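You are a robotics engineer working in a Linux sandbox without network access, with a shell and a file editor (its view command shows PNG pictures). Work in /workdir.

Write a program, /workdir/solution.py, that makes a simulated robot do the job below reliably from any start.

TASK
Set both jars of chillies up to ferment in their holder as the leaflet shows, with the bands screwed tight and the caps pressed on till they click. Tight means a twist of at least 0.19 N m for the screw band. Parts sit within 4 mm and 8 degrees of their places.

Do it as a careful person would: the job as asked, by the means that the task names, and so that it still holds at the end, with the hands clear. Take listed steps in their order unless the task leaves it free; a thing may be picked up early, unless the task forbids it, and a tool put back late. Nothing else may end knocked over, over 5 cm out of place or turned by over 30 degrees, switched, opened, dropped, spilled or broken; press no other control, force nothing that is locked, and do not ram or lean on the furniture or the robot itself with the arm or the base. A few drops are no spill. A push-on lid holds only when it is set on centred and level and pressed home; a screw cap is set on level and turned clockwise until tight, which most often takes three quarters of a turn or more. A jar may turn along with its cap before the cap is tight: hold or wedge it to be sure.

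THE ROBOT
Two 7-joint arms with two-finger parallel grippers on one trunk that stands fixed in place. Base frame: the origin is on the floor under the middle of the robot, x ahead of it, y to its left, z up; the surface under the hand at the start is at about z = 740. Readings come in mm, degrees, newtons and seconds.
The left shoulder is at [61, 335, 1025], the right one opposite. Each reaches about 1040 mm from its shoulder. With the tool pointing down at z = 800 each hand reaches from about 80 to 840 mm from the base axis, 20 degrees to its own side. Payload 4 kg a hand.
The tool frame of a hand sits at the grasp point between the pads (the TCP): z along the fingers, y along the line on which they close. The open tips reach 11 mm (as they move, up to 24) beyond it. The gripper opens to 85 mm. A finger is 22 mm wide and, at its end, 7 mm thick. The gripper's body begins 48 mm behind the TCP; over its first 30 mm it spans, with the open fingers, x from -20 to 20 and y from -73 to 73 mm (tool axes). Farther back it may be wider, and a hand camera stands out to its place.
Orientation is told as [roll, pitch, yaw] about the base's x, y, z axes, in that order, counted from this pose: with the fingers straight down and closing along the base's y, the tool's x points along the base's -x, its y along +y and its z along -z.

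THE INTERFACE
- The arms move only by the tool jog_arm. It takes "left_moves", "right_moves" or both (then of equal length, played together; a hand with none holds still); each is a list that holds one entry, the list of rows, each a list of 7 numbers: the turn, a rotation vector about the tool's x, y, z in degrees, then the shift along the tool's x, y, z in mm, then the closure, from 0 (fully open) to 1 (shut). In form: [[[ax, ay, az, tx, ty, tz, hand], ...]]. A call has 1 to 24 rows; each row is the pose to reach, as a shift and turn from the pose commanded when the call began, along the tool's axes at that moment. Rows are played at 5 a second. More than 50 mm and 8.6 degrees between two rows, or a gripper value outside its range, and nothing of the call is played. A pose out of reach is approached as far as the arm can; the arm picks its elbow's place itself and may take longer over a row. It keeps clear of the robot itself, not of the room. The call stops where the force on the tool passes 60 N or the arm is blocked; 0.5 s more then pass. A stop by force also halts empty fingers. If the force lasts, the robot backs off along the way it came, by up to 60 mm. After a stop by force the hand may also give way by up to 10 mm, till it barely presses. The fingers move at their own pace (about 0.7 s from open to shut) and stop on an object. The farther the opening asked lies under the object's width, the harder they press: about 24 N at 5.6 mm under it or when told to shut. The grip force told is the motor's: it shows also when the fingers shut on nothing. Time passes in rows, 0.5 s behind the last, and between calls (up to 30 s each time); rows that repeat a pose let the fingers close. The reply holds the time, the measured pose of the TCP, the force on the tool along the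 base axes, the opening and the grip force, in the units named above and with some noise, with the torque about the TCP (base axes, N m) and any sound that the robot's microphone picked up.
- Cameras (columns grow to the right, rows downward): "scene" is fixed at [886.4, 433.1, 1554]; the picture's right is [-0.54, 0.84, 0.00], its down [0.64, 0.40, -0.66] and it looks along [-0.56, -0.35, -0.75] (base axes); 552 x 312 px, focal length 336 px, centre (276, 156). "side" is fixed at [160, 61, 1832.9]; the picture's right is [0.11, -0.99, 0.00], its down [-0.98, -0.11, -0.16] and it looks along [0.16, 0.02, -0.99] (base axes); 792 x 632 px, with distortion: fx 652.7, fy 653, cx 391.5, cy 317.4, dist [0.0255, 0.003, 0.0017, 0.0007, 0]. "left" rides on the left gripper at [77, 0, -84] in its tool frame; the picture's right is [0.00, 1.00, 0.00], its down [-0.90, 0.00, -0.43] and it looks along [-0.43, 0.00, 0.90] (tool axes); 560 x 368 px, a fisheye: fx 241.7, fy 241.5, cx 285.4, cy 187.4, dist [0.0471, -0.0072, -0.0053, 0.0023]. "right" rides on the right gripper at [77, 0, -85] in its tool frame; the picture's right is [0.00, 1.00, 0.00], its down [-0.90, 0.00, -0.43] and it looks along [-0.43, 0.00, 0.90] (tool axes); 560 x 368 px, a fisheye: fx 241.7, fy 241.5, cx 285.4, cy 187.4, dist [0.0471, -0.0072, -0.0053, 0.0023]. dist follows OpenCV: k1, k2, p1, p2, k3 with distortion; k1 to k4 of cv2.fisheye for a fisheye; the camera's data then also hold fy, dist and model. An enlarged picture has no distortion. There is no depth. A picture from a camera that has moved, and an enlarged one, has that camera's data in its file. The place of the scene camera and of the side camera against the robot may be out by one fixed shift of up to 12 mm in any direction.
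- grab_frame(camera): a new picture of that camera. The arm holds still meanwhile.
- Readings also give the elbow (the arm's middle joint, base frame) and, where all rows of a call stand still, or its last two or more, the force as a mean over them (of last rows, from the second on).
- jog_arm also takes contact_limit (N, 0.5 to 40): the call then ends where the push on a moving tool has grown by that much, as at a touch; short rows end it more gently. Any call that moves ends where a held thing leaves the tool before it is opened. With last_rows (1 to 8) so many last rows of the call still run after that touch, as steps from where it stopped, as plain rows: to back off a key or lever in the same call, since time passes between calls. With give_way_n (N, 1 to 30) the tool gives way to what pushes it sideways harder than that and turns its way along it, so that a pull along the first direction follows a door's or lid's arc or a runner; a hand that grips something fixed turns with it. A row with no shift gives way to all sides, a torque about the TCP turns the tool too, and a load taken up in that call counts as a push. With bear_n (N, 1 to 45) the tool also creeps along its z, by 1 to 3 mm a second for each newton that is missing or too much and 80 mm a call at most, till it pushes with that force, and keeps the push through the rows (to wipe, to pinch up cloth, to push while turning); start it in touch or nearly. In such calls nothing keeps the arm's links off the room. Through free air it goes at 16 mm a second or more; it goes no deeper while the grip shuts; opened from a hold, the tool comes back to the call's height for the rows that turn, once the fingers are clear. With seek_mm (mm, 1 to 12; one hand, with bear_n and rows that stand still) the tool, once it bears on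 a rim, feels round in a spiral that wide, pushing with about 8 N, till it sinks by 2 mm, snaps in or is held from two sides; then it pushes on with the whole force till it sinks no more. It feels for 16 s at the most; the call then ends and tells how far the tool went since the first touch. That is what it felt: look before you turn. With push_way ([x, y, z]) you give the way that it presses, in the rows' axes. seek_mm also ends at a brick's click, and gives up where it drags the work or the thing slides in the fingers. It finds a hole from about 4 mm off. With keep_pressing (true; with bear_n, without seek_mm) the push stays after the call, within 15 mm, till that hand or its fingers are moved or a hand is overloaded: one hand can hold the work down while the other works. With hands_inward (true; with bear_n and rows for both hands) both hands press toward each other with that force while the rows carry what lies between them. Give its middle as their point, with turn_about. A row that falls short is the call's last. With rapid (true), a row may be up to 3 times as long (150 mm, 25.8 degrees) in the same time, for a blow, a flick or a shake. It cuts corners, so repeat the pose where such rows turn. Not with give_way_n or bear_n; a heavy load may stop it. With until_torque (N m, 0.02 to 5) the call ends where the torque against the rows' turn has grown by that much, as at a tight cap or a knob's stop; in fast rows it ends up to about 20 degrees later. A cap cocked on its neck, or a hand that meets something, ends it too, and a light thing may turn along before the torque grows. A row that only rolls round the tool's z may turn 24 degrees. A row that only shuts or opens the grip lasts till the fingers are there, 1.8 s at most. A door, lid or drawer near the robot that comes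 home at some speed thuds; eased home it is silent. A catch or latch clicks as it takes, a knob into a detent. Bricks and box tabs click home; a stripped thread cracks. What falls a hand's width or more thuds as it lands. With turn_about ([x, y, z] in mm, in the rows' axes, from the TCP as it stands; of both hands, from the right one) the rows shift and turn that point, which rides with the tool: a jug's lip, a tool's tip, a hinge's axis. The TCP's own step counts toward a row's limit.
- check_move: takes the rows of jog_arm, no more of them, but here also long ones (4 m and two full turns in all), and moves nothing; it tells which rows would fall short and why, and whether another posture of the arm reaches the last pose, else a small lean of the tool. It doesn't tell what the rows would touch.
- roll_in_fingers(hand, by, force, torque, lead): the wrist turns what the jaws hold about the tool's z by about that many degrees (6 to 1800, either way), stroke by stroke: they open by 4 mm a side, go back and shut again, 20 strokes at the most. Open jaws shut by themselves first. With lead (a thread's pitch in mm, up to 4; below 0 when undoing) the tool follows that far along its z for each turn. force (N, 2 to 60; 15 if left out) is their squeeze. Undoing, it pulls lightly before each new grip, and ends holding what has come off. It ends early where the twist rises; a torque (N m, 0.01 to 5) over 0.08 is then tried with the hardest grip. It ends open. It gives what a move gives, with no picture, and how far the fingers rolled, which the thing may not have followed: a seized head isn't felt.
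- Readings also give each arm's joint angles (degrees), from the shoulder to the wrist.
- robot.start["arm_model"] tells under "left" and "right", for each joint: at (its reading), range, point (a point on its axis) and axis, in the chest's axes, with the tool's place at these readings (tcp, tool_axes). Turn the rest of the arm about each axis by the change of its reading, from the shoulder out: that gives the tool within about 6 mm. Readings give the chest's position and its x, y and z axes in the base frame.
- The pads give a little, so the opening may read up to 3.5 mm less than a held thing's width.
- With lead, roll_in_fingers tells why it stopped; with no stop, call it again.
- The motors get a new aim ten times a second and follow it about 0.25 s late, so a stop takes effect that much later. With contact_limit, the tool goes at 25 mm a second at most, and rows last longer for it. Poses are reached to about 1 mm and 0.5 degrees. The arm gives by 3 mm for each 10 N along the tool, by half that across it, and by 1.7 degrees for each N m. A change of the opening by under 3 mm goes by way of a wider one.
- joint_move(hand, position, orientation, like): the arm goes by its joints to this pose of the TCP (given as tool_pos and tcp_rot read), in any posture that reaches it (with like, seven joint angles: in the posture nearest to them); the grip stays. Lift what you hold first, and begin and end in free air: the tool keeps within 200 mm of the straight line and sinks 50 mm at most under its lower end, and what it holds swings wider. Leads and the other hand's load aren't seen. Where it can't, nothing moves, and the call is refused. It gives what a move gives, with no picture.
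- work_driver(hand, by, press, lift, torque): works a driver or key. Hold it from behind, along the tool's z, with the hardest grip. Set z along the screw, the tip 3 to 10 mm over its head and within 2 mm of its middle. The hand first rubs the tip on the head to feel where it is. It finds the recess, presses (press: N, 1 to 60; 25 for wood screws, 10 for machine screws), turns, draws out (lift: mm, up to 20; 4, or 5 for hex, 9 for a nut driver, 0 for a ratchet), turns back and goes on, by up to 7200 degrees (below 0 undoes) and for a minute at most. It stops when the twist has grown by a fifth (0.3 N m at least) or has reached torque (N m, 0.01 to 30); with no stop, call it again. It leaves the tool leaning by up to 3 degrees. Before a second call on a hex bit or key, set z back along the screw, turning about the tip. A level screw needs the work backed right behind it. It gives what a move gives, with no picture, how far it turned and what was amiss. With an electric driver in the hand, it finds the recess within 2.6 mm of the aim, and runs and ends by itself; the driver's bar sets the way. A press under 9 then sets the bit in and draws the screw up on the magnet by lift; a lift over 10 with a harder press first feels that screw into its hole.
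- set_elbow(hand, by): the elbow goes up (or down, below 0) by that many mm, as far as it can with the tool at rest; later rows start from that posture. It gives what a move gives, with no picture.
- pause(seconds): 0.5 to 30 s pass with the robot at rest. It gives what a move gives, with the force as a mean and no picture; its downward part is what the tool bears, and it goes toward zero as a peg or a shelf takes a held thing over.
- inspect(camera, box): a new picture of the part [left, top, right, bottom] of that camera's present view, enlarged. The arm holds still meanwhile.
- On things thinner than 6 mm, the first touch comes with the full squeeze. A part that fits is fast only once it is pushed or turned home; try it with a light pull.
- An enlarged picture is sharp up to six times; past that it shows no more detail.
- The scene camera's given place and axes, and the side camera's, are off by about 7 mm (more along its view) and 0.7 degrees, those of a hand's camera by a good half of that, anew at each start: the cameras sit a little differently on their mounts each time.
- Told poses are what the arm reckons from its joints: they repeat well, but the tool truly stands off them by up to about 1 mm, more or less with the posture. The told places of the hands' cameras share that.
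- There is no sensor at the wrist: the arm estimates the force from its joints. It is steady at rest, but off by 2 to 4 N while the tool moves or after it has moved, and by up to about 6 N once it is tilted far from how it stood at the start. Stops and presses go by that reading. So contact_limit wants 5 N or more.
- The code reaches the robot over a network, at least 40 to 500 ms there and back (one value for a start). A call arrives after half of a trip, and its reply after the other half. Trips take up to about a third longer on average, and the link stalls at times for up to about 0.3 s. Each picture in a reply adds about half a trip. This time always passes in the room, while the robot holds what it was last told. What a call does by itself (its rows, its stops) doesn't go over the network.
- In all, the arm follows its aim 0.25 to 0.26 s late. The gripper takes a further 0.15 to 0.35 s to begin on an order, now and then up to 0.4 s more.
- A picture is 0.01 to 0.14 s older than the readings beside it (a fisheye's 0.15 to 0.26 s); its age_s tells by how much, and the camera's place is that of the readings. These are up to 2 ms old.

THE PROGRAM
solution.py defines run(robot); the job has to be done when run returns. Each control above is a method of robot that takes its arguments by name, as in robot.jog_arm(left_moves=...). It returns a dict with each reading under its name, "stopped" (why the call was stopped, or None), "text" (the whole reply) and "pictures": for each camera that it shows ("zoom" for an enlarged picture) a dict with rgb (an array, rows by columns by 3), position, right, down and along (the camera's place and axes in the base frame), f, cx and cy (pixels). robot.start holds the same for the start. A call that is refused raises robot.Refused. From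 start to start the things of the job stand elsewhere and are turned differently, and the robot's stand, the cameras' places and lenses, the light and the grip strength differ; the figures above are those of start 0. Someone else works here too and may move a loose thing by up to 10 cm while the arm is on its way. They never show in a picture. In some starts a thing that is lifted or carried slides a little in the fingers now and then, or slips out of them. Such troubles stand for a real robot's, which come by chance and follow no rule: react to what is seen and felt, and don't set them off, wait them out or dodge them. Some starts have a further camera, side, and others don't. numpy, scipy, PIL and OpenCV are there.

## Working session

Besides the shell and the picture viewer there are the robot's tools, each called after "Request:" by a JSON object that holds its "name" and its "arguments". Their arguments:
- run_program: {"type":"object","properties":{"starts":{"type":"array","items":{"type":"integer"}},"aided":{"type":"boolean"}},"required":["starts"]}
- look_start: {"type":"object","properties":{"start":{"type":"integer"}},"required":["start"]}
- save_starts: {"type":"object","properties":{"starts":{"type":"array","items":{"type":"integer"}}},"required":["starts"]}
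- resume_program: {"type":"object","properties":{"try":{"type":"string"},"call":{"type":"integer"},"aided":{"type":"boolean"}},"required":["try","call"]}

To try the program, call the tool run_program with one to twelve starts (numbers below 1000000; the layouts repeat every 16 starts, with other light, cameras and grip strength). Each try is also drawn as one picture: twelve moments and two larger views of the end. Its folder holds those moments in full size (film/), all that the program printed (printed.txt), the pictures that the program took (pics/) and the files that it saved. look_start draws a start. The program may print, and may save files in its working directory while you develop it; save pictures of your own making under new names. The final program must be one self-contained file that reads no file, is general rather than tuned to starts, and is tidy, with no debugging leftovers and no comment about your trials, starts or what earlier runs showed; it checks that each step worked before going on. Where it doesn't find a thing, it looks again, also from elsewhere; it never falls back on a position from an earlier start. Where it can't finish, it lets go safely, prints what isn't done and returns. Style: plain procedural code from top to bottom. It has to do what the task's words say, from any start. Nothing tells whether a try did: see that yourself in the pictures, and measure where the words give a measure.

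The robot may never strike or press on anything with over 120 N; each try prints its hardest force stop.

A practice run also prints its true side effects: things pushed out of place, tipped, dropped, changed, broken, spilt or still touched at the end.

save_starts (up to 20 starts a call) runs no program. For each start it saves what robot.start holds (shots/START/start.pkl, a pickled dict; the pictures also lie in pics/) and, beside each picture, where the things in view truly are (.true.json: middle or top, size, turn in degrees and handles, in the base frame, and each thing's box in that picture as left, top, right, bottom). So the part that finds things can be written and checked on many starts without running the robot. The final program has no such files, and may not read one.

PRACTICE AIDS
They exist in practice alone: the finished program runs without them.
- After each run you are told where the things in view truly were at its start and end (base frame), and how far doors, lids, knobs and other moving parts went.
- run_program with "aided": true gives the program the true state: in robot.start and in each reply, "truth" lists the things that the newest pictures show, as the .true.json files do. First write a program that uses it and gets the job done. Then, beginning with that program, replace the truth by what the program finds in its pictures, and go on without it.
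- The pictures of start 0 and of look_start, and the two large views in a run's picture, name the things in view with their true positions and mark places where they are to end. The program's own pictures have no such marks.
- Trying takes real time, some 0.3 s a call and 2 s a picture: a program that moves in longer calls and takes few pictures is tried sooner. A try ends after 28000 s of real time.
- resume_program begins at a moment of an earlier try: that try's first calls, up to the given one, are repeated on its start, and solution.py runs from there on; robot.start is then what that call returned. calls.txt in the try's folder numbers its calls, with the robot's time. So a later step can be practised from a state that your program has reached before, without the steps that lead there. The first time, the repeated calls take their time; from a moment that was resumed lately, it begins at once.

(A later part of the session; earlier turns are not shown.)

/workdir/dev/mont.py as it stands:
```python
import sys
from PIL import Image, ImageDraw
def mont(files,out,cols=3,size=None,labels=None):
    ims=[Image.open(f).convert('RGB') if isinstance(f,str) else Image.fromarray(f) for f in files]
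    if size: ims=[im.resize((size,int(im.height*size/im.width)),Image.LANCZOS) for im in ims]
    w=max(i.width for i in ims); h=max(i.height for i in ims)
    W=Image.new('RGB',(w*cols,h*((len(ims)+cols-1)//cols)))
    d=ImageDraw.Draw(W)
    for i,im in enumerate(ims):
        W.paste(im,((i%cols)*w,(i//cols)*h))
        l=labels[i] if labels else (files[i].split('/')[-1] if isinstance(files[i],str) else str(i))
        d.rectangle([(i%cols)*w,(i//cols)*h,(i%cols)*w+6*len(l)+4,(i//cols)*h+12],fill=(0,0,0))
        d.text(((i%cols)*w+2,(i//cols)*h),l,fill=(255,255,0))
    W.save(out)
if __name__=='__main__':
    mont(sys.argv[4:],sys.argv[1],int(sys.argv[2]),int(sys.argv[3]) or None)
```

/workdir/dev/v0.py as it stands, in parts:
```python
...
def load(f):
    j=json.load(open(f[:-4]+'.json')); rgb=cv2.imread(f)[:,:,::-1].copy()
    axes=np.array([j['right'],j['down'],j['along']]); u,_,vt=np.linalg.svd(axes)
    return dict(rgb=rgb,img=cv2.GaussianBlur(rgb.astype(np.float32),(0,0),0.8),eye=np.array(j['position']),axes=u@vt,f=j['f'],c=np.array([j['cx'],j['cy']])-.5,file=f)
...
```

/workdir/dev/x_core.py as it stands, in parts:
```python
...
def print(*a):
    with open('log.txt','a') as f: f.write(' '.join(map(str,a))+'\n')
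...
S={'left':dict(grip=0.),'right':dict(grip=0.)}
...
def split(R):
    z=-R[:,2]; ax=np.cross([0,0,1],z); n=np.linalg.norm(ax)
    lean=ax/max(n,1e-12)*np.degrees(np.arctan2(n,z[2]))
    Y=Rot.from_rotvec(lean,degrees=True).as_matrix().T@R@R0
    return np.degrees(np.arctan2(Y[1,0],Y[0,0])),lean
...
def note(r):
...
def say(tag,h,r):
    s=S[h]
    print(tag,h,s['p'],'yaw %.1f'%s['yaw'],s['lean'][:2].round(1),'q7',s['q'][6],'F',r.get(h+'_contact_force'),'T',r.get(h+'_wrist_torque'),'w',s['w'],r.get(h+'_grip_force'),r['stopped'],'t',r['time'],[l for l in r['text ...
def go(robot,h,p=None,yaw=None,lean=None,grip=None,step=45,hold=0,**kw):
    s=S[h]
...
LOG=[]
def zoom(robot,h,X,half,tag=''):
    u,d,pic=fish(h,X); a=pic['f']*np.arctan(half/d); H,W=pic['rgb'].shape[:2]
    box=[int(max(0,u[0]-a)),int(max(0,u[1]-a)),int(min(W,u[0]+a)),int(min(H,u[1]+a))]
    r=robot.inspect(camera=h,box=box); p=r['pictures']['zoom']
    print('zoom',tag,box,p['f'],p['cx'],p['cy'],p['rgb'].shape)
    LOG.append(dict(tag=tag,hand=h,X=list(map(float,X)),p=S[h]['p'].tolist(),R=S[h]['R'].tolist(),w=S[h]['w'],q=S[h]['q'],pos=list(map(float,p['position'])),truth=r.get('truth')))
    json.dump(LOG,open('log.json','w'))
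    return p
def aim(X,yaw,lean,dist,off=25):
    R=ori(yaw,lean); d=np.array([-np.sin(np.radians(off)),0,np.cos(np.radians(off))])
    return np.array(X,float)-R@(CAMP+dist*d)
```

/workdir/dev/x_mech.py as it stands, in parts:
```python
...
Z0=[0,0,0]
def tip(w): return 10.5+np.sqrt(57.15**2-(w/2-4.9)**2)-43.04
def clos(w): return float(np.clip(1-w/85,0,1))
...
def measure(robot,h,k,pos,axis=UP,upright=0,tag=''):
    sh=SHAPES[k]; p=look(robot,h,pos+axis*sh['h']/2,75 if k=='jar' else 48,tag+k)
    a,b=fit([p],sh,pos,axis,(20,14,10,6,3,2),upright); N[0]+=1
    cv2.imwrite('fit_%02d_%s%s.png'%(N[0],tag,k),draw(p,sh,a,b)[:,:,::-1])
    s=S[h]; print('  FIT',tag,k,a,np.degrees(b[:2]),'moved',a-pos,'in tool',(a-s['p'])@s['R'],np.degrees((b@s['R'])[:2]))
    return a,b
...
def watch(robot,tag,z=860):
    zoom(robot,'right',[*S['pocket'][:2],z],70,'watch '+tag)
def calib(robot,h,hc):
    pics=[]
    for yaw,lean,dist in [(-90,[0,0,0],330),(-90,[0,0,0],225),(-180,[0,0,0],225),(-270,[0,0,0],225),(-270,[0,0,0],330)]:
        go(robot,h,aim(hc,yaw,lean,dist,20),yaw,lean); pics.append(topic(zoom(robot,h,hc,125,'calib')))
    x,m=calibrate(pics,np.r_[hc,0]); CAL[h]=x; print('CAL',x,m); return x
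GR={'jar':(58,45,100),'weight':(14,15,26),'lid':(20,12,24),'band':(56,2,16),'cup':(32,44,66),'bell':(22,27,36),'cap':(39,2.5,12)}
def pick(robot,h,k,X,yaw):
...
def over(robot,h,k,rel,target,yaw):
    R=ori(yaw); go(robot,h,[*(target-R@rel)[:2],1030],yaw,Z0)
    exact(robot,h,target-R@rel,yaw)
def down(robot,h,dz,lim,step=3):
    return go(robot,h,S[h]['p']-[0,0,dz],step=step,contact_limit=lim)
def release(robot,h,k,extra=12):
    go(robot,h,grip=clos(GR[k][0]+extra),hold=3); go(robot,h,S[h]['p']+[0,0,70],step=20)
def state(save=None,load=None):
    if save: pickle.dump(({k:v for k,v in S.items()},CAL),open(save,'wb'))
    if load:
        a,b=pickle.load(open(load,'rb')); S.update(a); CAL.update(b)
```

View /tmp/m0.png

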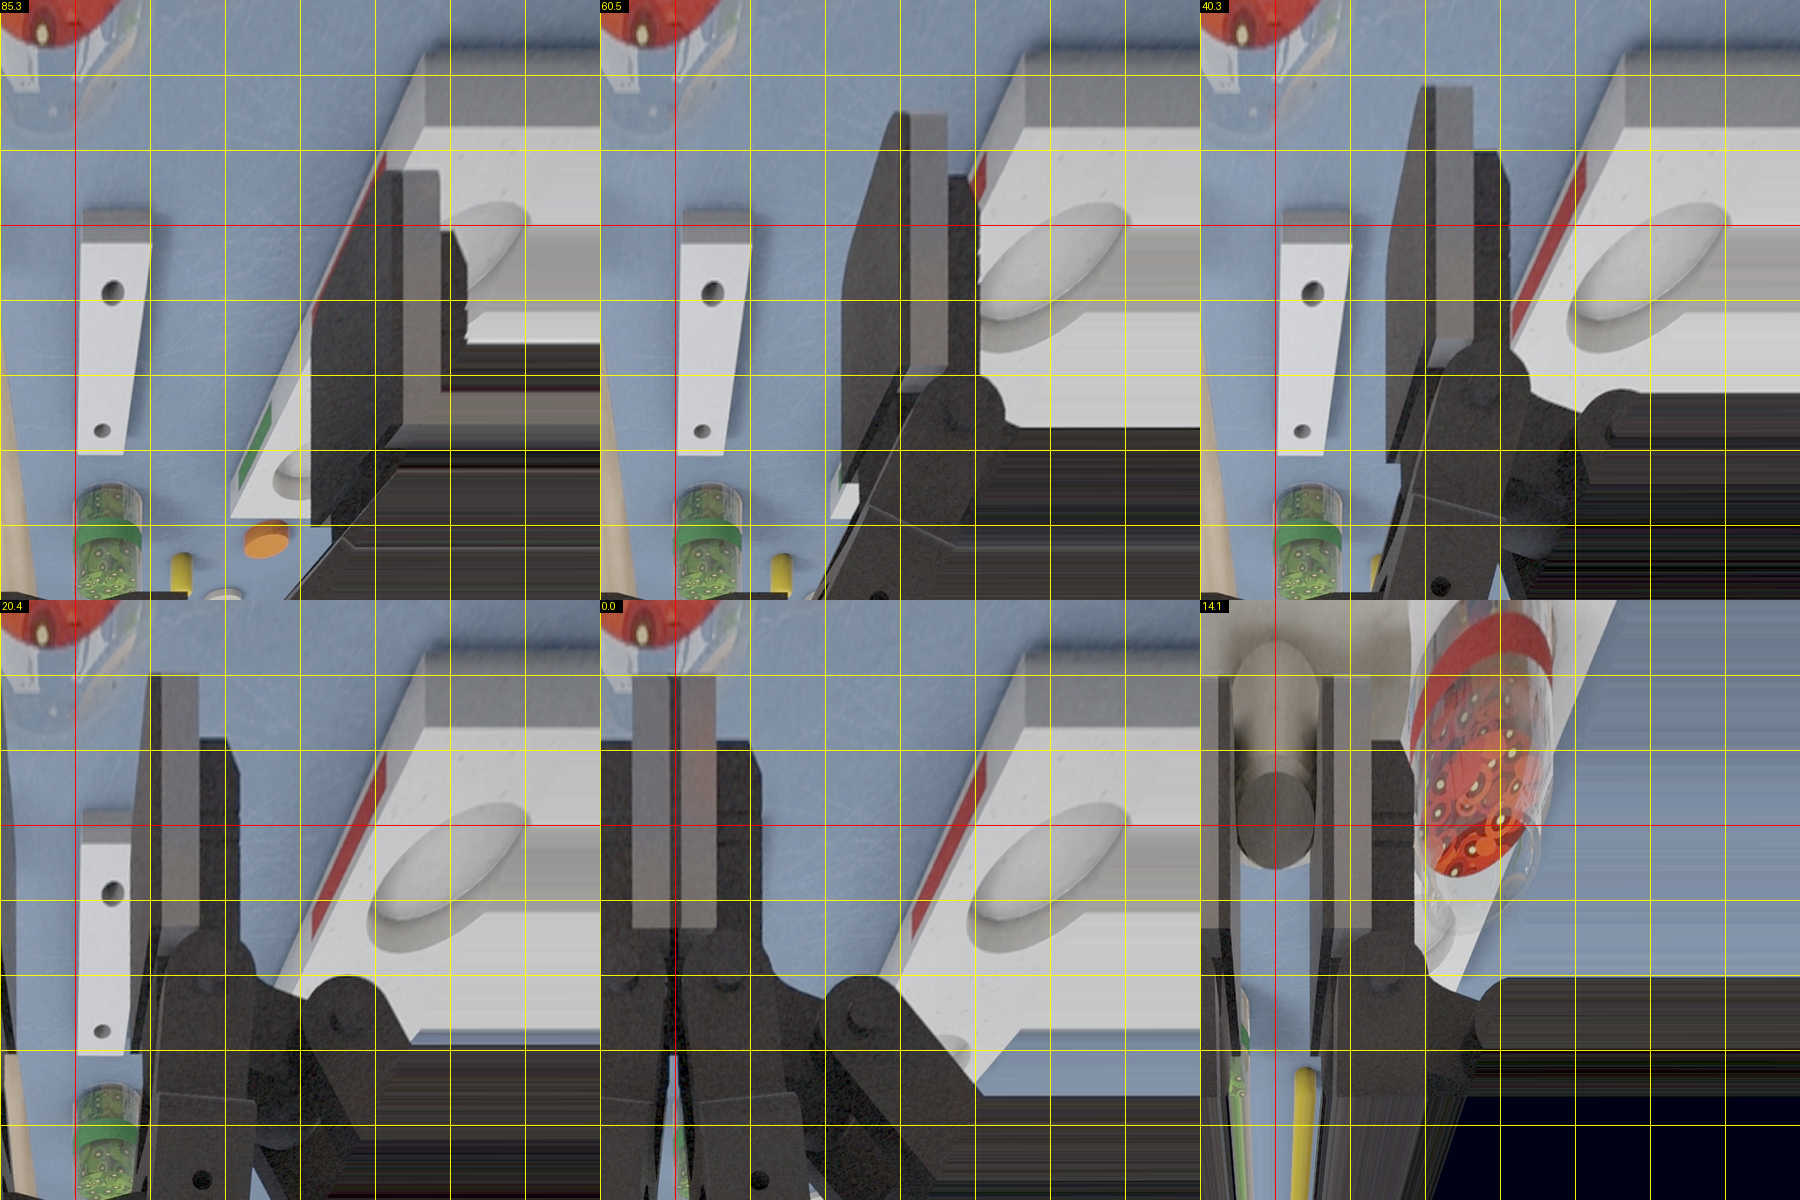

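```bash
cd /workdir; python3 dev/mont.py /tmp/m0.png 3 400 runs/006_start14/fit_1[1-3]*
```

```text
(no output)
```

View /tmp/m0.png

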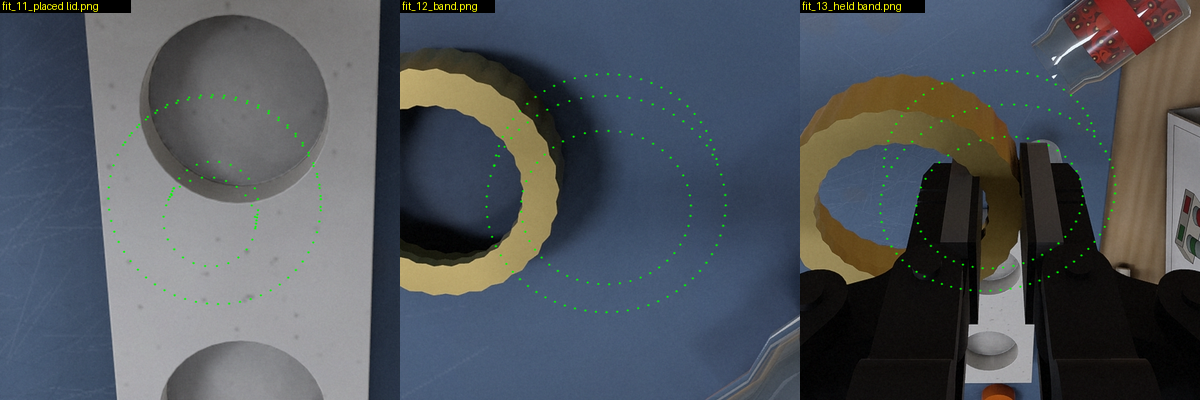

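```bash
cd /workdir; python3 - <<'EOF'
s=open('dev/x_mech.py').read()
s=s.replace("def tip(w): return 10.5+np.sqrt(57.15**2-(w/2-4.9)**2)-43.04","def tip(w): return np.sqrt(55**2-(w/2-7)**2)-31.1")
s=s.replace("'weight':(14,15,26)","'weight':(14,17,26)")
s+='''
def tr(r,*names):
    T=r.get('truth'); T=T['things'] if isinstance(T,dict) else T
    for t in T or []:
        if np.hypot(*(np.array(t['centre'][:2])-S['pocket'][:2]))<30: print('   TRUTH',{k:v for k,v in t.items() if k not in('box','size')})
'''
s=s.replace("""    zoom(robot,'right',[*S['pocket'][:2],z],70,'watch '+tag)""","""    zoom(robot,'right',[*S['pocket'][:2],z],70,'watch '+tag); tr(LOG[-1])""")
open('dev/x_mech.py','w').write(s)
s=open('dev/x_core.py').read()
s=s.replace("r['stopped'],'t',r['time'],[l for l in r['text'].split('\\n') if not l.startswith(('left_','right_','chest','time'))]","'t',r['time'],[l for l in r['text'].split('\\n') if not l.startswith(('left_','right_','chest','time','left joints','right joints'))] or ''")
open('dev/x_core.py','w').write(s)
EOF
cat dev/v0.py dev/x_core.py dev/x_mech.py > solution.py; cat >> solution.py <<'EOF'
def precision(robot):
    h='left'; go(robot,'right',[330,-330,1080],-180,Z0); go(robot,h,[520,150,930],-90,Z0)
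    def jog(rows,tag):
        p=S[h]['p'].copy(); R=S[h]['R'].copy(); r=note(robot.jog_arm(left_moves=[rows]))
        print(tag,(S[h]['p']-p)@R,Rot.from_matrix(R.T@S[h]['R']).as_rotvec(degrees=True),'abs',S[h]['p'],S[h]['lean'],S[h]['q'],r['time'])
    for i in range(3): jog([[0]*7]*3,'still')
    for i in range(8): jog([[0,0,0,.25,0,0,0]],'x+.25')
    for i in range(8): jog([[0,0,0,-.25,0,0,0]],'x-.25')
    for i in range(6): jog([[0,0,0,0,.5,0,0]],'y+.5')
    for i in range(6): jog([[0,0,0,0,-.5,0,0]]*4,'y-.5 x4')
    for i in range(6): jog([[0,0,0,0,0,4,0]],'z+4')
    for i in range(6): jog([[0,0,0,0,0,-4,0]],'z-4')
    for i in range(3):
        jog([[0,0,0,0,0,k*3,0] for k in range(1,9)],'z+24 slow'); jog([[0,0,0,0,0,-24,0]],'z-24')
    for i in range(3):
        jog([[0,0,0,40,0,0,0]],'x+40'); jog([[0,0,0,-40,0,0,0]],'x-40')
    for i in range(3):
        jog([[0,0,0,0,40,0,0]],'y+40'); jog([[0,0,0,0,-40,0,0]],'y-40')
    for i in range(2):
        jog([[0,0,8*k,0,0,0,0] for k in range(1,12)],'roll+'); jog([[0,0,-22*k,0,0,0,0] for k in range(1,5)],'roll-')
    for i in range(3): r=note(robot.pause(seconds=2)); say('pause',h,r)
    import os; print(os.getcwd(), os.path.exists('/workdir/dev/v0.py'))
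def run(robot):
    S['start']=robot.start; note(robot.start)
    T=robot.start['truth']; T=T['things'] if isinstance(T,dict) else T
    H=[t for t in T if t['name']=='jar holder'][0]; hc=np.array([*H['centre'][:2],780.]); by=hc[1]; bx=hc[0]-50
    if hc[0]<500: return precision(robot)
    def where(k):
        t=max([t for t in T if t['name'].endswith(k)],key=lambda t:t['centre'][1]); return np.array([*t['centre'][:2],t['foot_top_z'][0]])
    go(robot,'right',[330,-330,1080],-180,Z0)
    h='left'; go(robot,h,[450,100,1100],-90,Z0)
    x=calib(robot,h,hc); pocket=S['pocket']=x[6:9]+[0,55,0]
    go(robot,h,[400,by+200,1000],-90,Z0)
    go(robot,'right',aim([*pocket[:2],880],-280,[50,0,0],320,25),-280,[50,0,0])
    yaw=-90
    rel=pick(robot,h,'jar',where('jar'),yaw)
    over(robot,h,'jar',rel,pocket+[0,0,5],yaw)
    down(robot,h,35,8); release(robot,h,'jar',20)
    jar,_=measure(robot,h,'jar',pocket-[0,0,18],upright=300)
    for k,z,dz in [('weight',104,25),('lid',104,20),('band',108,25),('cup',122,25),('bell',176,24),('cap',177,25)]:
        rel=pick(robot,h,k,where(k),yaw)
        over(robot,h,k,rel,jar+[0,0,z],yaw)
        s=S[h]; measure(robot,h,k,s['p']+s['R']@rel,tag='held ')
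        down(robot,h,dz,6); watch(robot,k,900 if z>110 else 860)
        s=S[h]; print('bottom of',k,'at',s['p']+s['R']@rel-jar)
        if k=='band':
            S['jar']=jar; S['T']=T; state(save='state.pkl')
            for i in range(6):
                r=note(robot.roll_in_fingers(hand=h,by=120,force=30,torque=.3,lead=3)); say('roll',h,r); watch(robot,k)
            go(robot,h,S[h]['p']+[0,0,70],step=20,grip=0)
            continue
        if k in('cup','cap'):
            for f in (8,15,25):
                go(robot,h,hold=8,bear_n=f); s=S[h]; print('bottom of',k,'at',s['p']+s['R']@rel-jar)
            watch(robot,k,900)
        release(robot,h,k,6)
        measure(robot,h,k,jar+[0,0,dict(weight=70,lid=94,cup=106,bell=133,cap=162)[k]],tag='placed '); watch(robot,k,900 if z>110 else 860)
EOF
```

```text
(no output)
```

Request:
{"name": "run_program", "arguments": {"starts": [14,4], "aided": true}}

```text
start 14: the program ran to its end; ended at 269 s after 191 calls; force stops 0; side effects: none; picture: runs/007_start14/film.png
truly, at the start (base frame, mm): red chilli jar middle [394.0, 282.0, 800.0], turned 159.0 degrees; pickling weight middle [476.0, 306.0, 763.0], turned -106.0 degrees; grommet lid middle [671.0, 470.0, 762.0], turned 174.0 degrees; airlock cup middle [337.0, 172.0, 773.0], turned -156.0 degrees; airlock bell middle [672.0, 83.0, 768.0], turned -10.0 degrees; green chilli jar middle [430.0, -23.0, 800.0], turned 0.0 degrees; pickling weight middle [576.0, -177.0, 763.0], turned -15.0 degrees; grommet lid middle [427.0, -228.0, 762.0], turned 62.0 degrees; airlock cup middle [615.0, 285.0, 783.0], turned -15.0 degrees; airlock bell middle [511.0, -101.0, 768.0], turned 131.0 degrees; screw band middle [579.0, 438.0, 758.0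], turned 40.0 degrees; airlock cap middle [419.0, 459.0, 756.0], turned 31.0 degrees; screw band middle [642.0, -256.0, 758.0], turned 151.0 degrees; airlock cap middle [580.0, -61.0, 756.0], turned -34.0 degrees; blue prep board middle [520.0, 110.0, 753.0], turned -90.0 degrees; jar holder middle [570.0, 110.0, 765.0], turned -90.0 degrees
truly, at the end (base frame, mm): red chilli jar middle [545.0, 160.0, 808.0], turned 120.0 degrees; pickling weight middle [575.0, 234.0, 773.0], turned -112.0 degrees; grommet lid middle [515.0, 256.0, 762.0], turned -39.0 degrees; airlock cup middle [337.0, 172.0, 773.0], turned -156.0 degrees; airlock bell middle [562.0, 47.0, 772.0], turned -168.0 degrees; green chilli jar middle [430.0, -23.0, 800.0], turned 0.0 degrees; pickling weight middle [576.0, -177.0, 763.0], turned -16.0 degrees; grommet lid middle [427.0, -228.0, 762.0], turned 62.0 degrees; airlock cup middle [700.0, 256.0, 756.0], turned -174.0 degrees; airlock bell middle [511.0, -101.0, 768.0], turned 131.0 degrees; screw band middle [629.0, 87.0, 776.0], turned -42.0 degrees; airlock cap middle [582.0, 163.0, 830.0], turned 35.0 degrees; screw band middle [642.0, -256.0, 758.0], turned 151.0 degrees; airlock cap middle [580.0, -61.0, 756.0], turned -34.0 degrees; jar holder middle [570.0, 110.0, 765.0], turned -90.0 degrees; blue prep board middle [520.0, 110.0, 753.0], turned -90.0 degrees

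start 4: the program ran to its end; ended at 90 s after 72 calls; force stops 0; side effects: none; picture: runs/007_start4/film.png
truly, at the start (base frame, mm): red chilli jar middle [482.0, 432.0, 800.0], turned -81.0 degrees; pickling weight middle [474.0, 323.0, 763.0], turned 178.0 degrees; grommet lid middle [460.0, 238.0, 762.0], turned 131.0 degrees; airlock cup middle [382.0, 148.0, 783.0], turned -72.0 degrees; airlock bell middle [571.0, 18.0, 768.0], turned 177.0 degrees; green chilli jar middle [355.0, -140.0, 800.0], turned 103.0 degrees; pickling weight middle [415.0, -274.0, 763.0], turned 66.0 degrees; grommet lid middle [555.0, -34.0, 762.0], turned 1.0 degrees; airlock cup middle [470.0, -154.0, 783.0], turned -158.0 degrees; airlock bell middle [318.0, 175.0, 768.0], turned -93.0 degrees; screw band middle [311.0, 386.0, 758.0], turned -107.0 degrees; airlock cap middle [241.0, 180.0, 751.0], turned 8.0 degrees; screw band middle [334.0, -264.0, 758.0], turned -175.0 degrees; airlock cap middle [236.0, 85.0, 746.0], turned 10.0 degrees; jar holder middle [470.0, 60.0, 765.0], turned -90.0 degrees; leaflet middle [722.0, 161.0, 873.0], turned -88.0 degrees
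truly, at the end (base frame, mm): red chilli jar middle [482.0, 432.0, 800.0], turned -81.0 degrees; pickling weight middle [474.0, 323.0, 763.0], turned 178.0 degrees; grommet lid middle [460.0, 238.0, 762.0], turned 131.0 degrees; airlock cup middle [382.0, 148.0, 783.0], turned -72.0 degrees; airlock bell middle [571.0, 18.0, 768.0], turned 177.0 degrees; green chilli jar middle [355.0, -140.0, 800.0], turned 103.0 degrees; pickling weight middle [415.0, -274.0, 763.0], turned 66.0 degrees; grommet lid middle [555.0, -34.0, 762.0], turned 1.0 degrees; airlock cup middle [470.0, -154.0, 783.0], turned -158.0 degrees; airlock bell middle [318.0, 175.0, 768.0], turned -93.0 degrees; screw band middle [311.0, 386.0, 758.0], turned -107.0 degrees; airlock cap middle [241.0, 180.0, 751.0], turned 8.0 degrees; screw band middle [334.0, -264.0, 758.0], turned -175.0 degrees; airlock cap middle [236.0, 85.0, 746.0], turned 10.0 degrees; jar holder middle [470.0, 60.0, 765.0], turned -90.0 degrees; leaflet middle [722.0, 161.0, 873.0], turned -88.0 degrees
```

```bash
cd /workdir/runs/; tail -n +4 007_start4/log.txt | cut -c1-150
```

```text
go [520. 150. 930.] left [520.4 149.4 930.2] yaw -90.0 [-0.1 -0.1] q7 -95.4 F [-0.7, 0.5, 1.3] T [0.07, 0.1, -0.05] w 85.2 0.0 t 13.5 
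still [-0.   0.  -0.2] [ 0.  -0.   0.2] abs [520.4 149.4 930.4] [-0.1 -0.1  0. ] [40.9, 32.8, 31.6, 87.8, -18.5, 64.5, -95.2] 14.8
still [0. 0. 0.] [0. 0. 0.] abs [520.4 149.4 930.4] [-0.1 -0.1  0. ] [40.9, 32.8, 31.6, 87.8, -18.5, 64.5, -95.2] 16.0
still [0. 0. 0.] [0. 0. 0.] abs [520.4 149.4 930.4] [-0.1 -0.1  0. ] [40.9, 32.8, 31.6, 87.8, -18.5, 64.5, -95.2] 17.2
x+.25 [-0.  -0.1 -0. ] [0. 0. 0.] abs [520.3 149.4 930.4] [-0.1 -0.1  0. ] [40.9, 32.8, 31.6, 87.8, -18.5, 64.5, -95.2] 18.0
x+.25 [0.7 0.8 0. ] [0. 0. 0.] abs [521.1 150.1 930.4] [-0.1 -0.1  0. ] [40.8, 32.9, 31.6, 87.7, -18.5, 64.5, -95.1] 18.8
x+.25 [ 0.  -0.   0.1] [0. 0. 0.] abs [521.1 150.1 930.3] [-0.1 -0.1  0. ] [40.8, 32.9, 31.6, 87.7, -18.5, 64.5, -95.1] 19.6
x+.25 [ 0.9 -0.7 -0. ] [0. 0. 0.] abs [520.4 151.  930.3] [-0.1 -0.1  0. ] [40.8, 32.8, 31.6, 87.9, -18.5, 64.4, -95.0] 20.5
x+.25 [-0.1  0.   0. ] [0. 0. 0.] abs [520.4 150.9 930.3] [-0.1 -0.1  0. ] [40.8, 32.8, 31.6, 87.9, -18.5, 64.4, -95.0] 21.3
x+.25 [ 0.  -0.   0.1] [0. 0. 0.] abs [520.4 150.9 930.2] [-0.1 -0.1  0. ] [40.8, 32.8, 31.6, 87.9, -18.5, 64.4, -95.0] 22.1
x+.25 [-0.   0.  -0.1] [0. 0. 0.] abs [520.4 150.9 930.3] [-0.1 -0.1  0. ] [40.8, 32.8, 31.6, 87.9, -18.5, 64.4, -95.0] 22.9
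x+.25 [0. 0. 0.] [0. 0. 0.] abs [520.4 150.9 930.3] [-0.1 -0.1  0. ] [40.8, 32.8, 31.6, 87.9, -18.5, 64.4, -95.0] 23.8
x-.25 [0. 0. 0.] [0. 0. 0.] abs [520.4 150.9 930.3] [-0.1 -0.1  0. ] [40.8, 32.8, 31.6, 87.9, -18.5, 64.4, -95.0] 24.6
x-.25 [0. 0. 0.] [0. 0. 0.] abs [520.4 150.9 930.3] [-0.1 -0.1  0. ] [40.8, 32.8, 31.6, 87.9, -18.5, 64.4, -95.0] 25.4
x-.25 [0. 0. 0.] [0. 0. 0.] abs [520.4 150.9 930.3] [-0.1 -0.1  0. ] [40.8, 32.8, 31.6, 87.9, -18.5, 64.4, -95.0] 26.2
x-.25 [0. 0. 0.] [0. 0. 0.] abs [520.4 150.9 930.3] [-0.1 -0.1  0. ] [40.8, 32.8, 31.6, 87.9, -18.5, 64.4, -95.0] 27.1
x-.25 [ 0.1 -0.  -0. ] [0. 0. 0.] abs [520.4 151.  930.3] [-0.1 -0.1  0. ] [40.8, 32.8, 31.6, 87.9, -18.5, 64.4, -95.0] 27.9
x-.25 [-0.1  0.   0. ] [0. 0. 0.] abs [520.4 150.9 930.3] [-0.1 -0.1  0. ] [40.8, 32.8, 31.6, 87.9, -18.5, 64.4, -95.0] 28.9
x-.25 [-0.7  0.7  0.1] [0. 0. 0.] abs [521.1 150.2 930.2] [-0.1 -0.1  0. ] [40.8, 32.9, 31.6, 87.7, -18.5, 64.5, -95.1] 29.7
x-.25 [0. 0. 0.] [0. 0. 0.] abs [521.1 150.2 930.2] [-0.1 -0.1  0. ] [40.8, 32.9, 31.6, 87.7, -18.5, 64.5, -95.1] 30.6
y+.5 [-0.   0.  -0.1] [0. 0. 0.] abs [521.1 150.2 930.3] [-0.1 -0.1  0. ] [40.8, 32.9, 31.6, 87.7, -18.5, 64.5, -95.1] 31.4
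y+.5 [0. 0. 0.] [0. 0. 0.] abs [521.1 150.2 930.3] [-0.1 -0.1  0. ] [40.8, 32.9, 31.6, 87.7, -18.5, 64.5, -95.1] 32.2
y+.5 [-0.7  0.6  0.2] [0. 0. 0.] abs [521.7 149.5 930.1] [-0.1 -0.1  0. ] [40.8, 33.0, 31.6, 87.5, -18.5, 64.6, -95.2] 33.0
y+.5 [0.7 0.8 0. ] [0. 0. 0.] abs [522.5 150.2 930.1] [-0.1 -0.1  0. ] [40.6, 33.0, 31.6, 87.4, -18.6, 64.6, -95.0] 33.9
y+.5 [ 0.  -0.   0.1] [0. 0. 0.] abs [522.5 150.2 930. ] [-0.1 -0.1  0. ] [40.7, 33.0, 31.6, 87.5, -18.6, 64.6, -95.0] 34.7
y+.5 [-0.7  1.3 -0.5] [0. 0. 0.] abs [523.8 149.5 930.5] [-0.1 -0.1  0. ] [40.6, 33.2, 31.6, 87.2, -18.6, 64.7, -95.0] 35.5
y-.5 x4 [ 0.6 -1.3  0.1] [0. 0. 0.] abs [522.5 150.1 930.4] [-0.1 -0.1  0. ] [40.6, 33.0, 31.6, 87.4, -18.6, 64.7, -95.1] 36.9
y-.5 x4 [-0.  -0.1  0.1] [0. 0. 0.] abs [522.4 150.1 930.3] [-0.1 -0.1  0. ] [40.6, 33.1, 31.6, 87.4, -18.6, 64.7, -95.1] 38.3
y-.5 x4 [-0.   0.  -0.1] [0. 0. 0.] abs [522.4 150.1 930.4] [-0.1 -0.1  0. ] [40.6, 33.1, 31.6, 87.4, -18.6, 64.7, -95.1] 39.7
y-.5 x4 [-0.6 -0.6 -0.1] [0. 0. 0.] abs [521.8 149.5 930.5] [-0.1 -0.1  0. ] [40.8, 33.0, 31.6, 87.5, -18.5, 64.6, -95.2] 41.2
y-.5 x4 [ 0.8 -0.5  0.2] [0. 0. 0.] abs [521.3 150.3 930.3] [-0.1 -0.1  0. ] [40.8, 32.9, 31.6, 87.7, -18.5, 64.5, -95.1] 42.6
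y-.5 x4 [-0.7 -0.9 -0.1] [0. 0. 0.] abs [520.4 149.6 930.4] [-0.1 -0.1  0. ] [40.9, 32.8, 31.6, 87.8, -18.5, 64.5, -95.2] 44.0
z+4 [-0.29  0.29  3.8 ] [0. 0. 0.] abs [520.7 149.3 926.6] [-0.1 -0.1  0. ] [40.8, 33.1, 31.5, 88.1, -18.6, 64.0, -95.1] 44.9
z+4 [0.11 0.19 4.6 ] [0. 0. 0.] abs [520.9 149.4 922. ] [-0.1 -0.1  0. ] [40.7, 33.4, 31.3, 88.4, -18.8, 63.3, -94.9] 45.7
z+4 [ 0.6  -0.41  3.6 ] [-0.  -0.1 -0. ] abs [520.5 150.  918.4] [-0.2 -0.1  0. ] [40.6, 33.6, 31.2, 88.9, -19.0, 62.7, -94.7] 46.5
z+4 [ 0.22 -0.21  4.7 ] [0.1 0.1 0. ] abs [520.3 150.2 913.7] [-0.1  0.   0. ] [40.6, 33.9, 31.1, 89.3, -19.2, 62.1, -94.6] 47.4
z+4 [-0.09  0.    3.7 ] [-0.1  0.  -0. ] abs [520.3 150.1 910. ] [-0.1 -0.1  0. ] [40.5, 34.2, 31.0, 89.6, -19.3, 61.5, -94.4] 48.2
z+4 [0.11 0.19 4.2 ] [0. 0. 0.] abs [520.5 150.2 905.8] [-0.1 -0.1  0. ] [40.4, 34.5, 30.8, 89.9, -19.5, 60.9, -94.2] 49.0
z-4 [-0.01 -0.19 -4.6 ] [-0.  -0.1 -0. ] abs [520.3 150.2 910.4] [-0.2 -0.1  0. ] [40.5, 34.1, 31.0, 89.7, -19.3, 61.4, -94.4] 49.8
z-4 [-0.41  0.31 -3.9 ] [0.  0.1 0. ] abs [520.6 149.8 914.3] [-0.1 -0.1  0. ] [40.6, 33.9, 31.1, 89.2, -19.1, 62.1, -94.6] 50.6
z-4 [-0.11  0.21 -4.4 ] [-0.1 -0.1 -0. ] abs [520.8 149.7 918.7] [-0.2 -0.2  0. ] [40.6, 33.6, 31.2, 88.9, -18.9, 62.7, -94.8] 51.4
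z-4 [ 0.29 -0.39 -3.5 ] [0.1 0.1 0. ] abs [520.4 150.  922.2] [-0.1 -0.1  0. ] [40.7, 33.3, 31.3, 88.6, -18.7, 63.2, -94.9] 52.3
z-4 [-0.01 -0.49 -4.4 ] [0. 0. 0.] abs [519.9 150.  926.6] [-0.1 -0.1  0. ] [40.8, 33.0, 31.4, 88.3, -18.6, 63.8, -95.1] 53.1
z-4 [-0.01  0.11 -3.5 ] [0. 0. 0.] abs [520.  150.  930.1] [-0.1 -0.1  0. ] [40.8, 32.8, 31.5, 87.9, -18.4, 64.4, -95.2] 53.9
z+24 slow [-0.26  0.76 23.9 ] [0. 0. 0.] abs [520.8 149.7 906.2] [-0.1 -0.1  0. ] [40.3, 34.5, 30.7, 89.8, -19.5, 60.9, -94.4] 56.1
z-24 [  0.36  -0.36 -24.4 ] [-0.1 -0.1 -0. ] abs [520.4 150.1 930.6] [-0.2 -0.2  0. ] [40.7, 32.7, 31.4, 87.9, -18.3, 64.3, -95.3] 57.0
z+24 slow [-0.11  0.22 24.5 ] [0.1 0.1 0. ] abs [520.7 149.9 906.1] [-0.1 -0.1  0. ] [40.2, 34.5, 30.6, 89.8, -19.4, 60.9, -94.4] 59.2
z-24 [  0.36  -0.56 -23.8 ] [-0.1 -0.1 -0. ] abs [520.1 150.3 929.9] [-0.2 -0.2  0. ] [40.6, 32.7, 31.2, 88.0, -18.3, 64.2, -95.3] 60.0
z+24 slow [-0.12  0.32 23.9 ] [0.1 0.1 0. ] abs [520.5 150.1 906. ] [-0.1 -0.1  0. ] [40.2, 34.4, 30.5, 89.9, -19.3, 60.9, -94.5] 62.2
z-24 [ -0.24   0.34 -24.8 ] [-0.1 -0.1 -0. ] abs [520.8 149.9 930.8] [-0.2 -0.2  0. ] [40.6, 32.7, 31.1, 87.8, -18.2, 64.4, -95.4] 63.1
x+40 [39.6  -0.14  0.06] [ 0.1 -0.1 -0. ] abs [520.8 189.5 930.6] [-0.3 -0.1  0. ] [36.7, 31.1, 31.3, 90.6, -17.8, 63.1, -90.8] 63.9
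x-40 [-39.3    0.14   0.71] [0.  0.3 0. ] abs [520.8 150.2 930.1] [-0.  -0.1  0. ] [41.4, 33.1, 32.4, 87.7, -18.8, 64.6, -94.9] 64.7
x+40 [39.5  -0.74  0.1 ] [-0.  -0.3 -0. ] abs [520.2 189.7 930. ] [-0.3 -0.1  0. ] [37.5, 31.3, 32.5, 90.7, -18.6, 63.2, -90.1] 65.6
x-40 [-40.1    0.24   0.01] [0.  0.3 0. ] abs [520.3 149.6 930.2] [-0.  -0.1  0. ] [41.3, 32.9, 32.2, 87.8, -18.7, 64.6, -95.1] 66.4
x+40 [40.5   0.36  0.1 ] [-0.  -0.3 -0. ] abs [520.8 190.1 930.1] [-0.3 -0.1  0. ] [37.3, 31.4, 32.3, 90.6, -18.4, 63.2, -90.3] 67.2
x-40 [-40.1    0.04  -0.29] [-0.1  0.3 -0.1] abs [520.7 150.  930.6] [-0.  -0.2  0. ] [41.1, 32.9, 31.9, 87.7, -18.5, 64.6, -95.2] 68.1
y+40 [ 0.17 40.    0.54] [ 0.3 -0.1  0.1] abs [560.7 150.1 930.2] [-0.1  0.1  0. ] [37.2, 37.6, 31.1, 79.2, -19.9, 68.7, -94.0] 68.9
y-40 [ -0.04 -40.2    0.27] [-0.3 -0.1 -0. ] abs [520.5 150.2 930. ] [-0.2 -0.2  0. ] [40.9, 32.8, 31.7, 88.0, -18.5, 64.2, -95.1] 69.7
y+40 [-0.56 39.8  -0.26] [0.2 0.1 0. ] abs [560.3 149.5 930.4] [-0.1  0.   0. ] [37.2, 37.5, 31.0, 79.2, -19.8, 68.6, -94.1] 70.5
y-40 [  0.56 -39.8    0.3 ] [-0.3 -0.1 -0. ] abs [520.5 150.2 930.1] [-0.2 -0.3  0. ] [40.8, 32.7, 31.5, 88.1, -18.4, 64.2, -95.2] 71.3
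y+40 [-0.36 39.8  -0.29] [0.4 0.1 0. ] abs [560.3 149.7 930.6] [-0.1  0.1  0. ] [37.1, 37.5, 30.8, 79.2, -19.7, 68.7, -94.2] 72.2
y-40 [  0.66 -40.6    0.67] [-0.3 -0.1 -0. ] abs [519.7 150.5 930. ] [-0.2 -0.2  0. ] [40.7, 32.6, 31.3, 88.2, -18.3, 64.1, -95.3] 73.0
roll+ [-0.5   1.5  -0.39] [ 0.16  0.16 88.1 ] abs [521.2 150.  930.4] [ 0.01 -0.2   0.  ] [27.7, 30.9, 10.2, 87.1, -5.9, 62.3, -17.9] 75.8
roll- [-0.62  0.48  0.5 ] [ -0.24   0.07 -87.9 ] abs [520.6 149.5 929.9] [-0.1 -0.4  0. ] [61.5, 50.3, 78.4, 88.9, -49.8, 81.5, -69.4] 77.7
roll+ [ 0.4 -0.2 -0.1] [ 0.08 -0.38 88.1 ] abs [520.4 149.9 930. ] [-0.3  -0.11  0.  ] [54.6, 40.1, 58.2, 88.4, -35.6, 71.4, 7.7] 80.5
roll- [ 0.41 -0.19 -0.1 ] [ -0.39   0.06 -88.4 ] abs [520.8 150.1 930.1] [-0.5 -0.4  0. ] [62.6, 57.5, 89.2, 89.1, -58.0, 89.7, -63.7] 82.4
pause left [520.6 149.8 930.1] yaw -90.2 [-0.4 -0.4] q7 -63.6 F [0.6, -0.9, 0.5] T [0.21, 0.04, -0.19] w 85.2 0.1 t 85.0 
pause left [520.6 149.8 930.1] yaw -90.2 [-0.4 -0.4] q7 -63.6 F [0.2, -0.6, 0.1] T [0.13, 0.0, -0.17] w 85.2 0.1 t 87.6 
pause left [520.6 149.8 930.1] yaw -90.2 [-0.4 -0.4] q7 -63.6 F [0.6, -0.6, 0.3] T [0.14, 0.03, -0.12] w 85.2 0.1 t 90.3 
/workdir/runs/007_start4 True
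```

```bash
cd /workdir/runs/; grep -v "^zoom" 007_start14/log.txt | grep -n -E "FIT|TRUTH|bottom|roll|stopped" | cut -c1-330 | head -32; cd ..; python3 - <<'EOF'
import sys,json,glob
sys.path.insert(0,'dev')
from mont import mont
d='runs/007_start14'; L=json.load(open(d+'/log.json')); F=sorted(glob.glob(d+'/pics/*zoom.png'))
a=[(f,l['tag']) for f,l in zip(F,L) if l['tag'].startswith(('watch','placed'))][:10]
mont([x[0] for x in a],'/tmp/m0.png',5,340,[x[1] for x in a])
EOF
```

```text
17:  FIT  jar [393.91 280.03 741.19] [ 0.01 -0.35] moved [-0.09 -1.97 -8.81] in tool [ -2.77  -0.07 184.21] [-0.35 -0.08]
25:  FIT held  jar [391.68 278.17 965.24] [1.37 2.1 ] moved [-1.31 -2.66  1.35] in tool [-2.24 -1.99 64.76] [2.3  1.08]
30:go [571.6 167.1 815.7] left [571.3 167.1 837.3] yaw -90.1 [0.  0.1] q7 -108.2 F [0.8, -0.4, -1.1] T [0.0, 0.06, 0.12] w 63.2 30.8 t 56.9 ["stopped in row 7 (left hand): the force on the tool changed by as much as was asked; the commanded pose now lies on the row's line, as far along as the tool got"]
33:  FIT  jar [569.4  163.57 759.17] [-0.6  -0.02] moved [-0.2  -1.06 -2.84] in tool [ -3.23  -1.78 146.93] [-0.02 -0.8 ]
37:  FIT  weight [475.76 306.01 750.71] [-0.03  0.06] moved [-0.24  0.01  0.71] in tool [ -0.94  -0.04 100.09] [ 0.27 -0.03]
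45:  FIT held  weight [475.76 305.92 989.89] [0.07 0.02] moved [-0.5  -0.38 -0.33] in tool [-0.09 -0.32 40.71] [0.32 0.47]
50:  FIT held  weight [569.55 164.69 863.31] [ 0.72 -0.17] moved [-0.21  0.3   0.12] in tool [ 0.21 -0.54 40.6 ] [0.23 0.42]
52:   TRUTH {'name': 'red chilli jar', 'centre': [565.0, 139.0, 810.0], 'yaw': 167.0, 'tilt': 61, 'foot_top_z': [756.0, 864.0]}
53:   TRUTH {'name': 'pickling weight', 'centre': [570.0, 164.0, 851.0], 'yaw': -107.0, 'tilt': 1, 'foot_top_z': [838.0, 865.0]}
54:bottom of weight at [ 0.83  0.32 79.82]
57:  FIT placed  weight [569.22 170.59 845.38] [  3.72 -11.37] moved [-0.18  7.02 16.21] in tool [  6.34  -0.89 103.75] [-11.07   3.74]
58:   TRUTH {'name': 'red chilli jar', 'centre': [566.0, 139.0, 810.0], 'yaw': 167.0, 'tilt': 61, 'foot_top_z': [756.0, 864.0]}
62:  FIT  lid [670.71 469.38 749.77] [-0.04 -0.02] moved [-0.29 -0.62 -0.23] in tool [-0.92 -0.37 99.33] [-0.01  0.06]
70:  FIT held  lid [670.25 468.72 993.99] [-0.14  0.03] moved [-0.96  0.74  0.82] in tool [-0.02 -0.57 35.21] [-0.08 -0.44]
75:  FIT held  lid [569.64 163.14 862.76] [-0.12 -0.23] moved [ 0.13 -0.44 -0.43] in tool [-0.46 -0.44 35.64] [-0.23 -0.32]
77:   TRUTH {'name': 'red chilli jar', 'centre': [566.0, 139.0, 810.0], 'yaw': 167.0, 'tilt': 61, 'foot_top_z': [756.0, 864.0]}
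78:   TRUTH {'name': 'grommet lid', 'centre': [571.0, 164.0, 855.0], 'yaw': 174.0, 'tilt': 0, 'foot_top_z': [843.0, 867.0]}
79:bottom of lid at [ 0.71 -0.19 84.12]
82:  FIT placed  lid [568.84 162.4  849.43] [1.43 1.45] moved [-0.56 -1.17 -3.75] in tool [-1.21 -1.68 99.37] [1.45 1.33]
83:   TRUTH {'name': 'red chilli jar', 'centre': [566.0, 139.0, 810.0], 'yaw': 167.0, 'tilt': 61, 'foot_top_z': [756.0, 864.0]}
87:  FIT  band [579.1  437.73 752.62] [-0.02 -0.07] moved [ 0.1  -0.27  2.62] in tool [-0.97  0.16 89.48] [-0.07 -0.12]
95:  FIT held  band [ 579.02  438.46 1006.17] [-0.05 -0.23] moved [-0.24  0.47 -1.95] in tool [ 0.86 -0.5  23.73] [-0.23 -0.25]
100:  FIT held  band [569.28 163.24 867.26] [-0.24 -0.19] moved [ 0.13 -0.38  0.3 ] in tool [ 0.48 -0.36 23.43] [-0.29 -0.14]
102:   TRUTH {'name': 'red chilli jar', 'centre': [566.0, 139.0, 810.0], 'yaw': 167.0, 'tilt': 62, 'foot_top_z': [756.0, 864.0]}
103:   TRUTH {'name': 'screw band', 'centre': [570.0, 164.0, 851.0], 'yaw': 41.0, 'tilt': 2, 'foot_top_z': [841.0, 860.0]}
104:bottom of band at [ 0.4  -0.06 83.89]
105:roll left [568.9 162.6 864.6] yaw -210.0 [0.1 0. ] q7 -0.8 F [1.0, -0.8, 0.4] T [0.06, 0.08, -0.05] w 69.9 0.1 t 143.0 ['fingers rolled: 120.0', 'strokes: 2']
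106:   TRUTH {'name': 'red chilli jar', 'centre': [556.0, 144.0, 809.0], 'yaw': 153.0, 'tilt': 66, 'foot_top_z': [758.0, 860.0]}
107:   TRUTH {'name': 'screw band', 'centre': [574.0, 169.0, 835.0], 'yaw': -75.0, 'tilt': 24, 'foot_top_z': [811.0, 858.0]}
108:roll left [571.3 162.5 867.4] yaw -329.9 [0.  0.1] q7 106.2 F [0.7, -1.6, 0.7] T [0.04, -0.01, 0.06] w 17.6 0.0 t 151.8 ['fingers rolled: 120.0', 'strokes: 2']
109:   TRUTH {'name': 'red chilli jar', 'centre': [547.0, 153.0, 808.0], 'yaw': 126.0, 'tilt': 69, 'foot_top_z': [755.0, 862.0]}
110:   TRUTH {'name': 'screw band', 'centre': [579.0, 145.0, 832.0], 'yaw': 167.0, 'tilt': 29, 'foot_top_z': [809.0, 854.0]}
```

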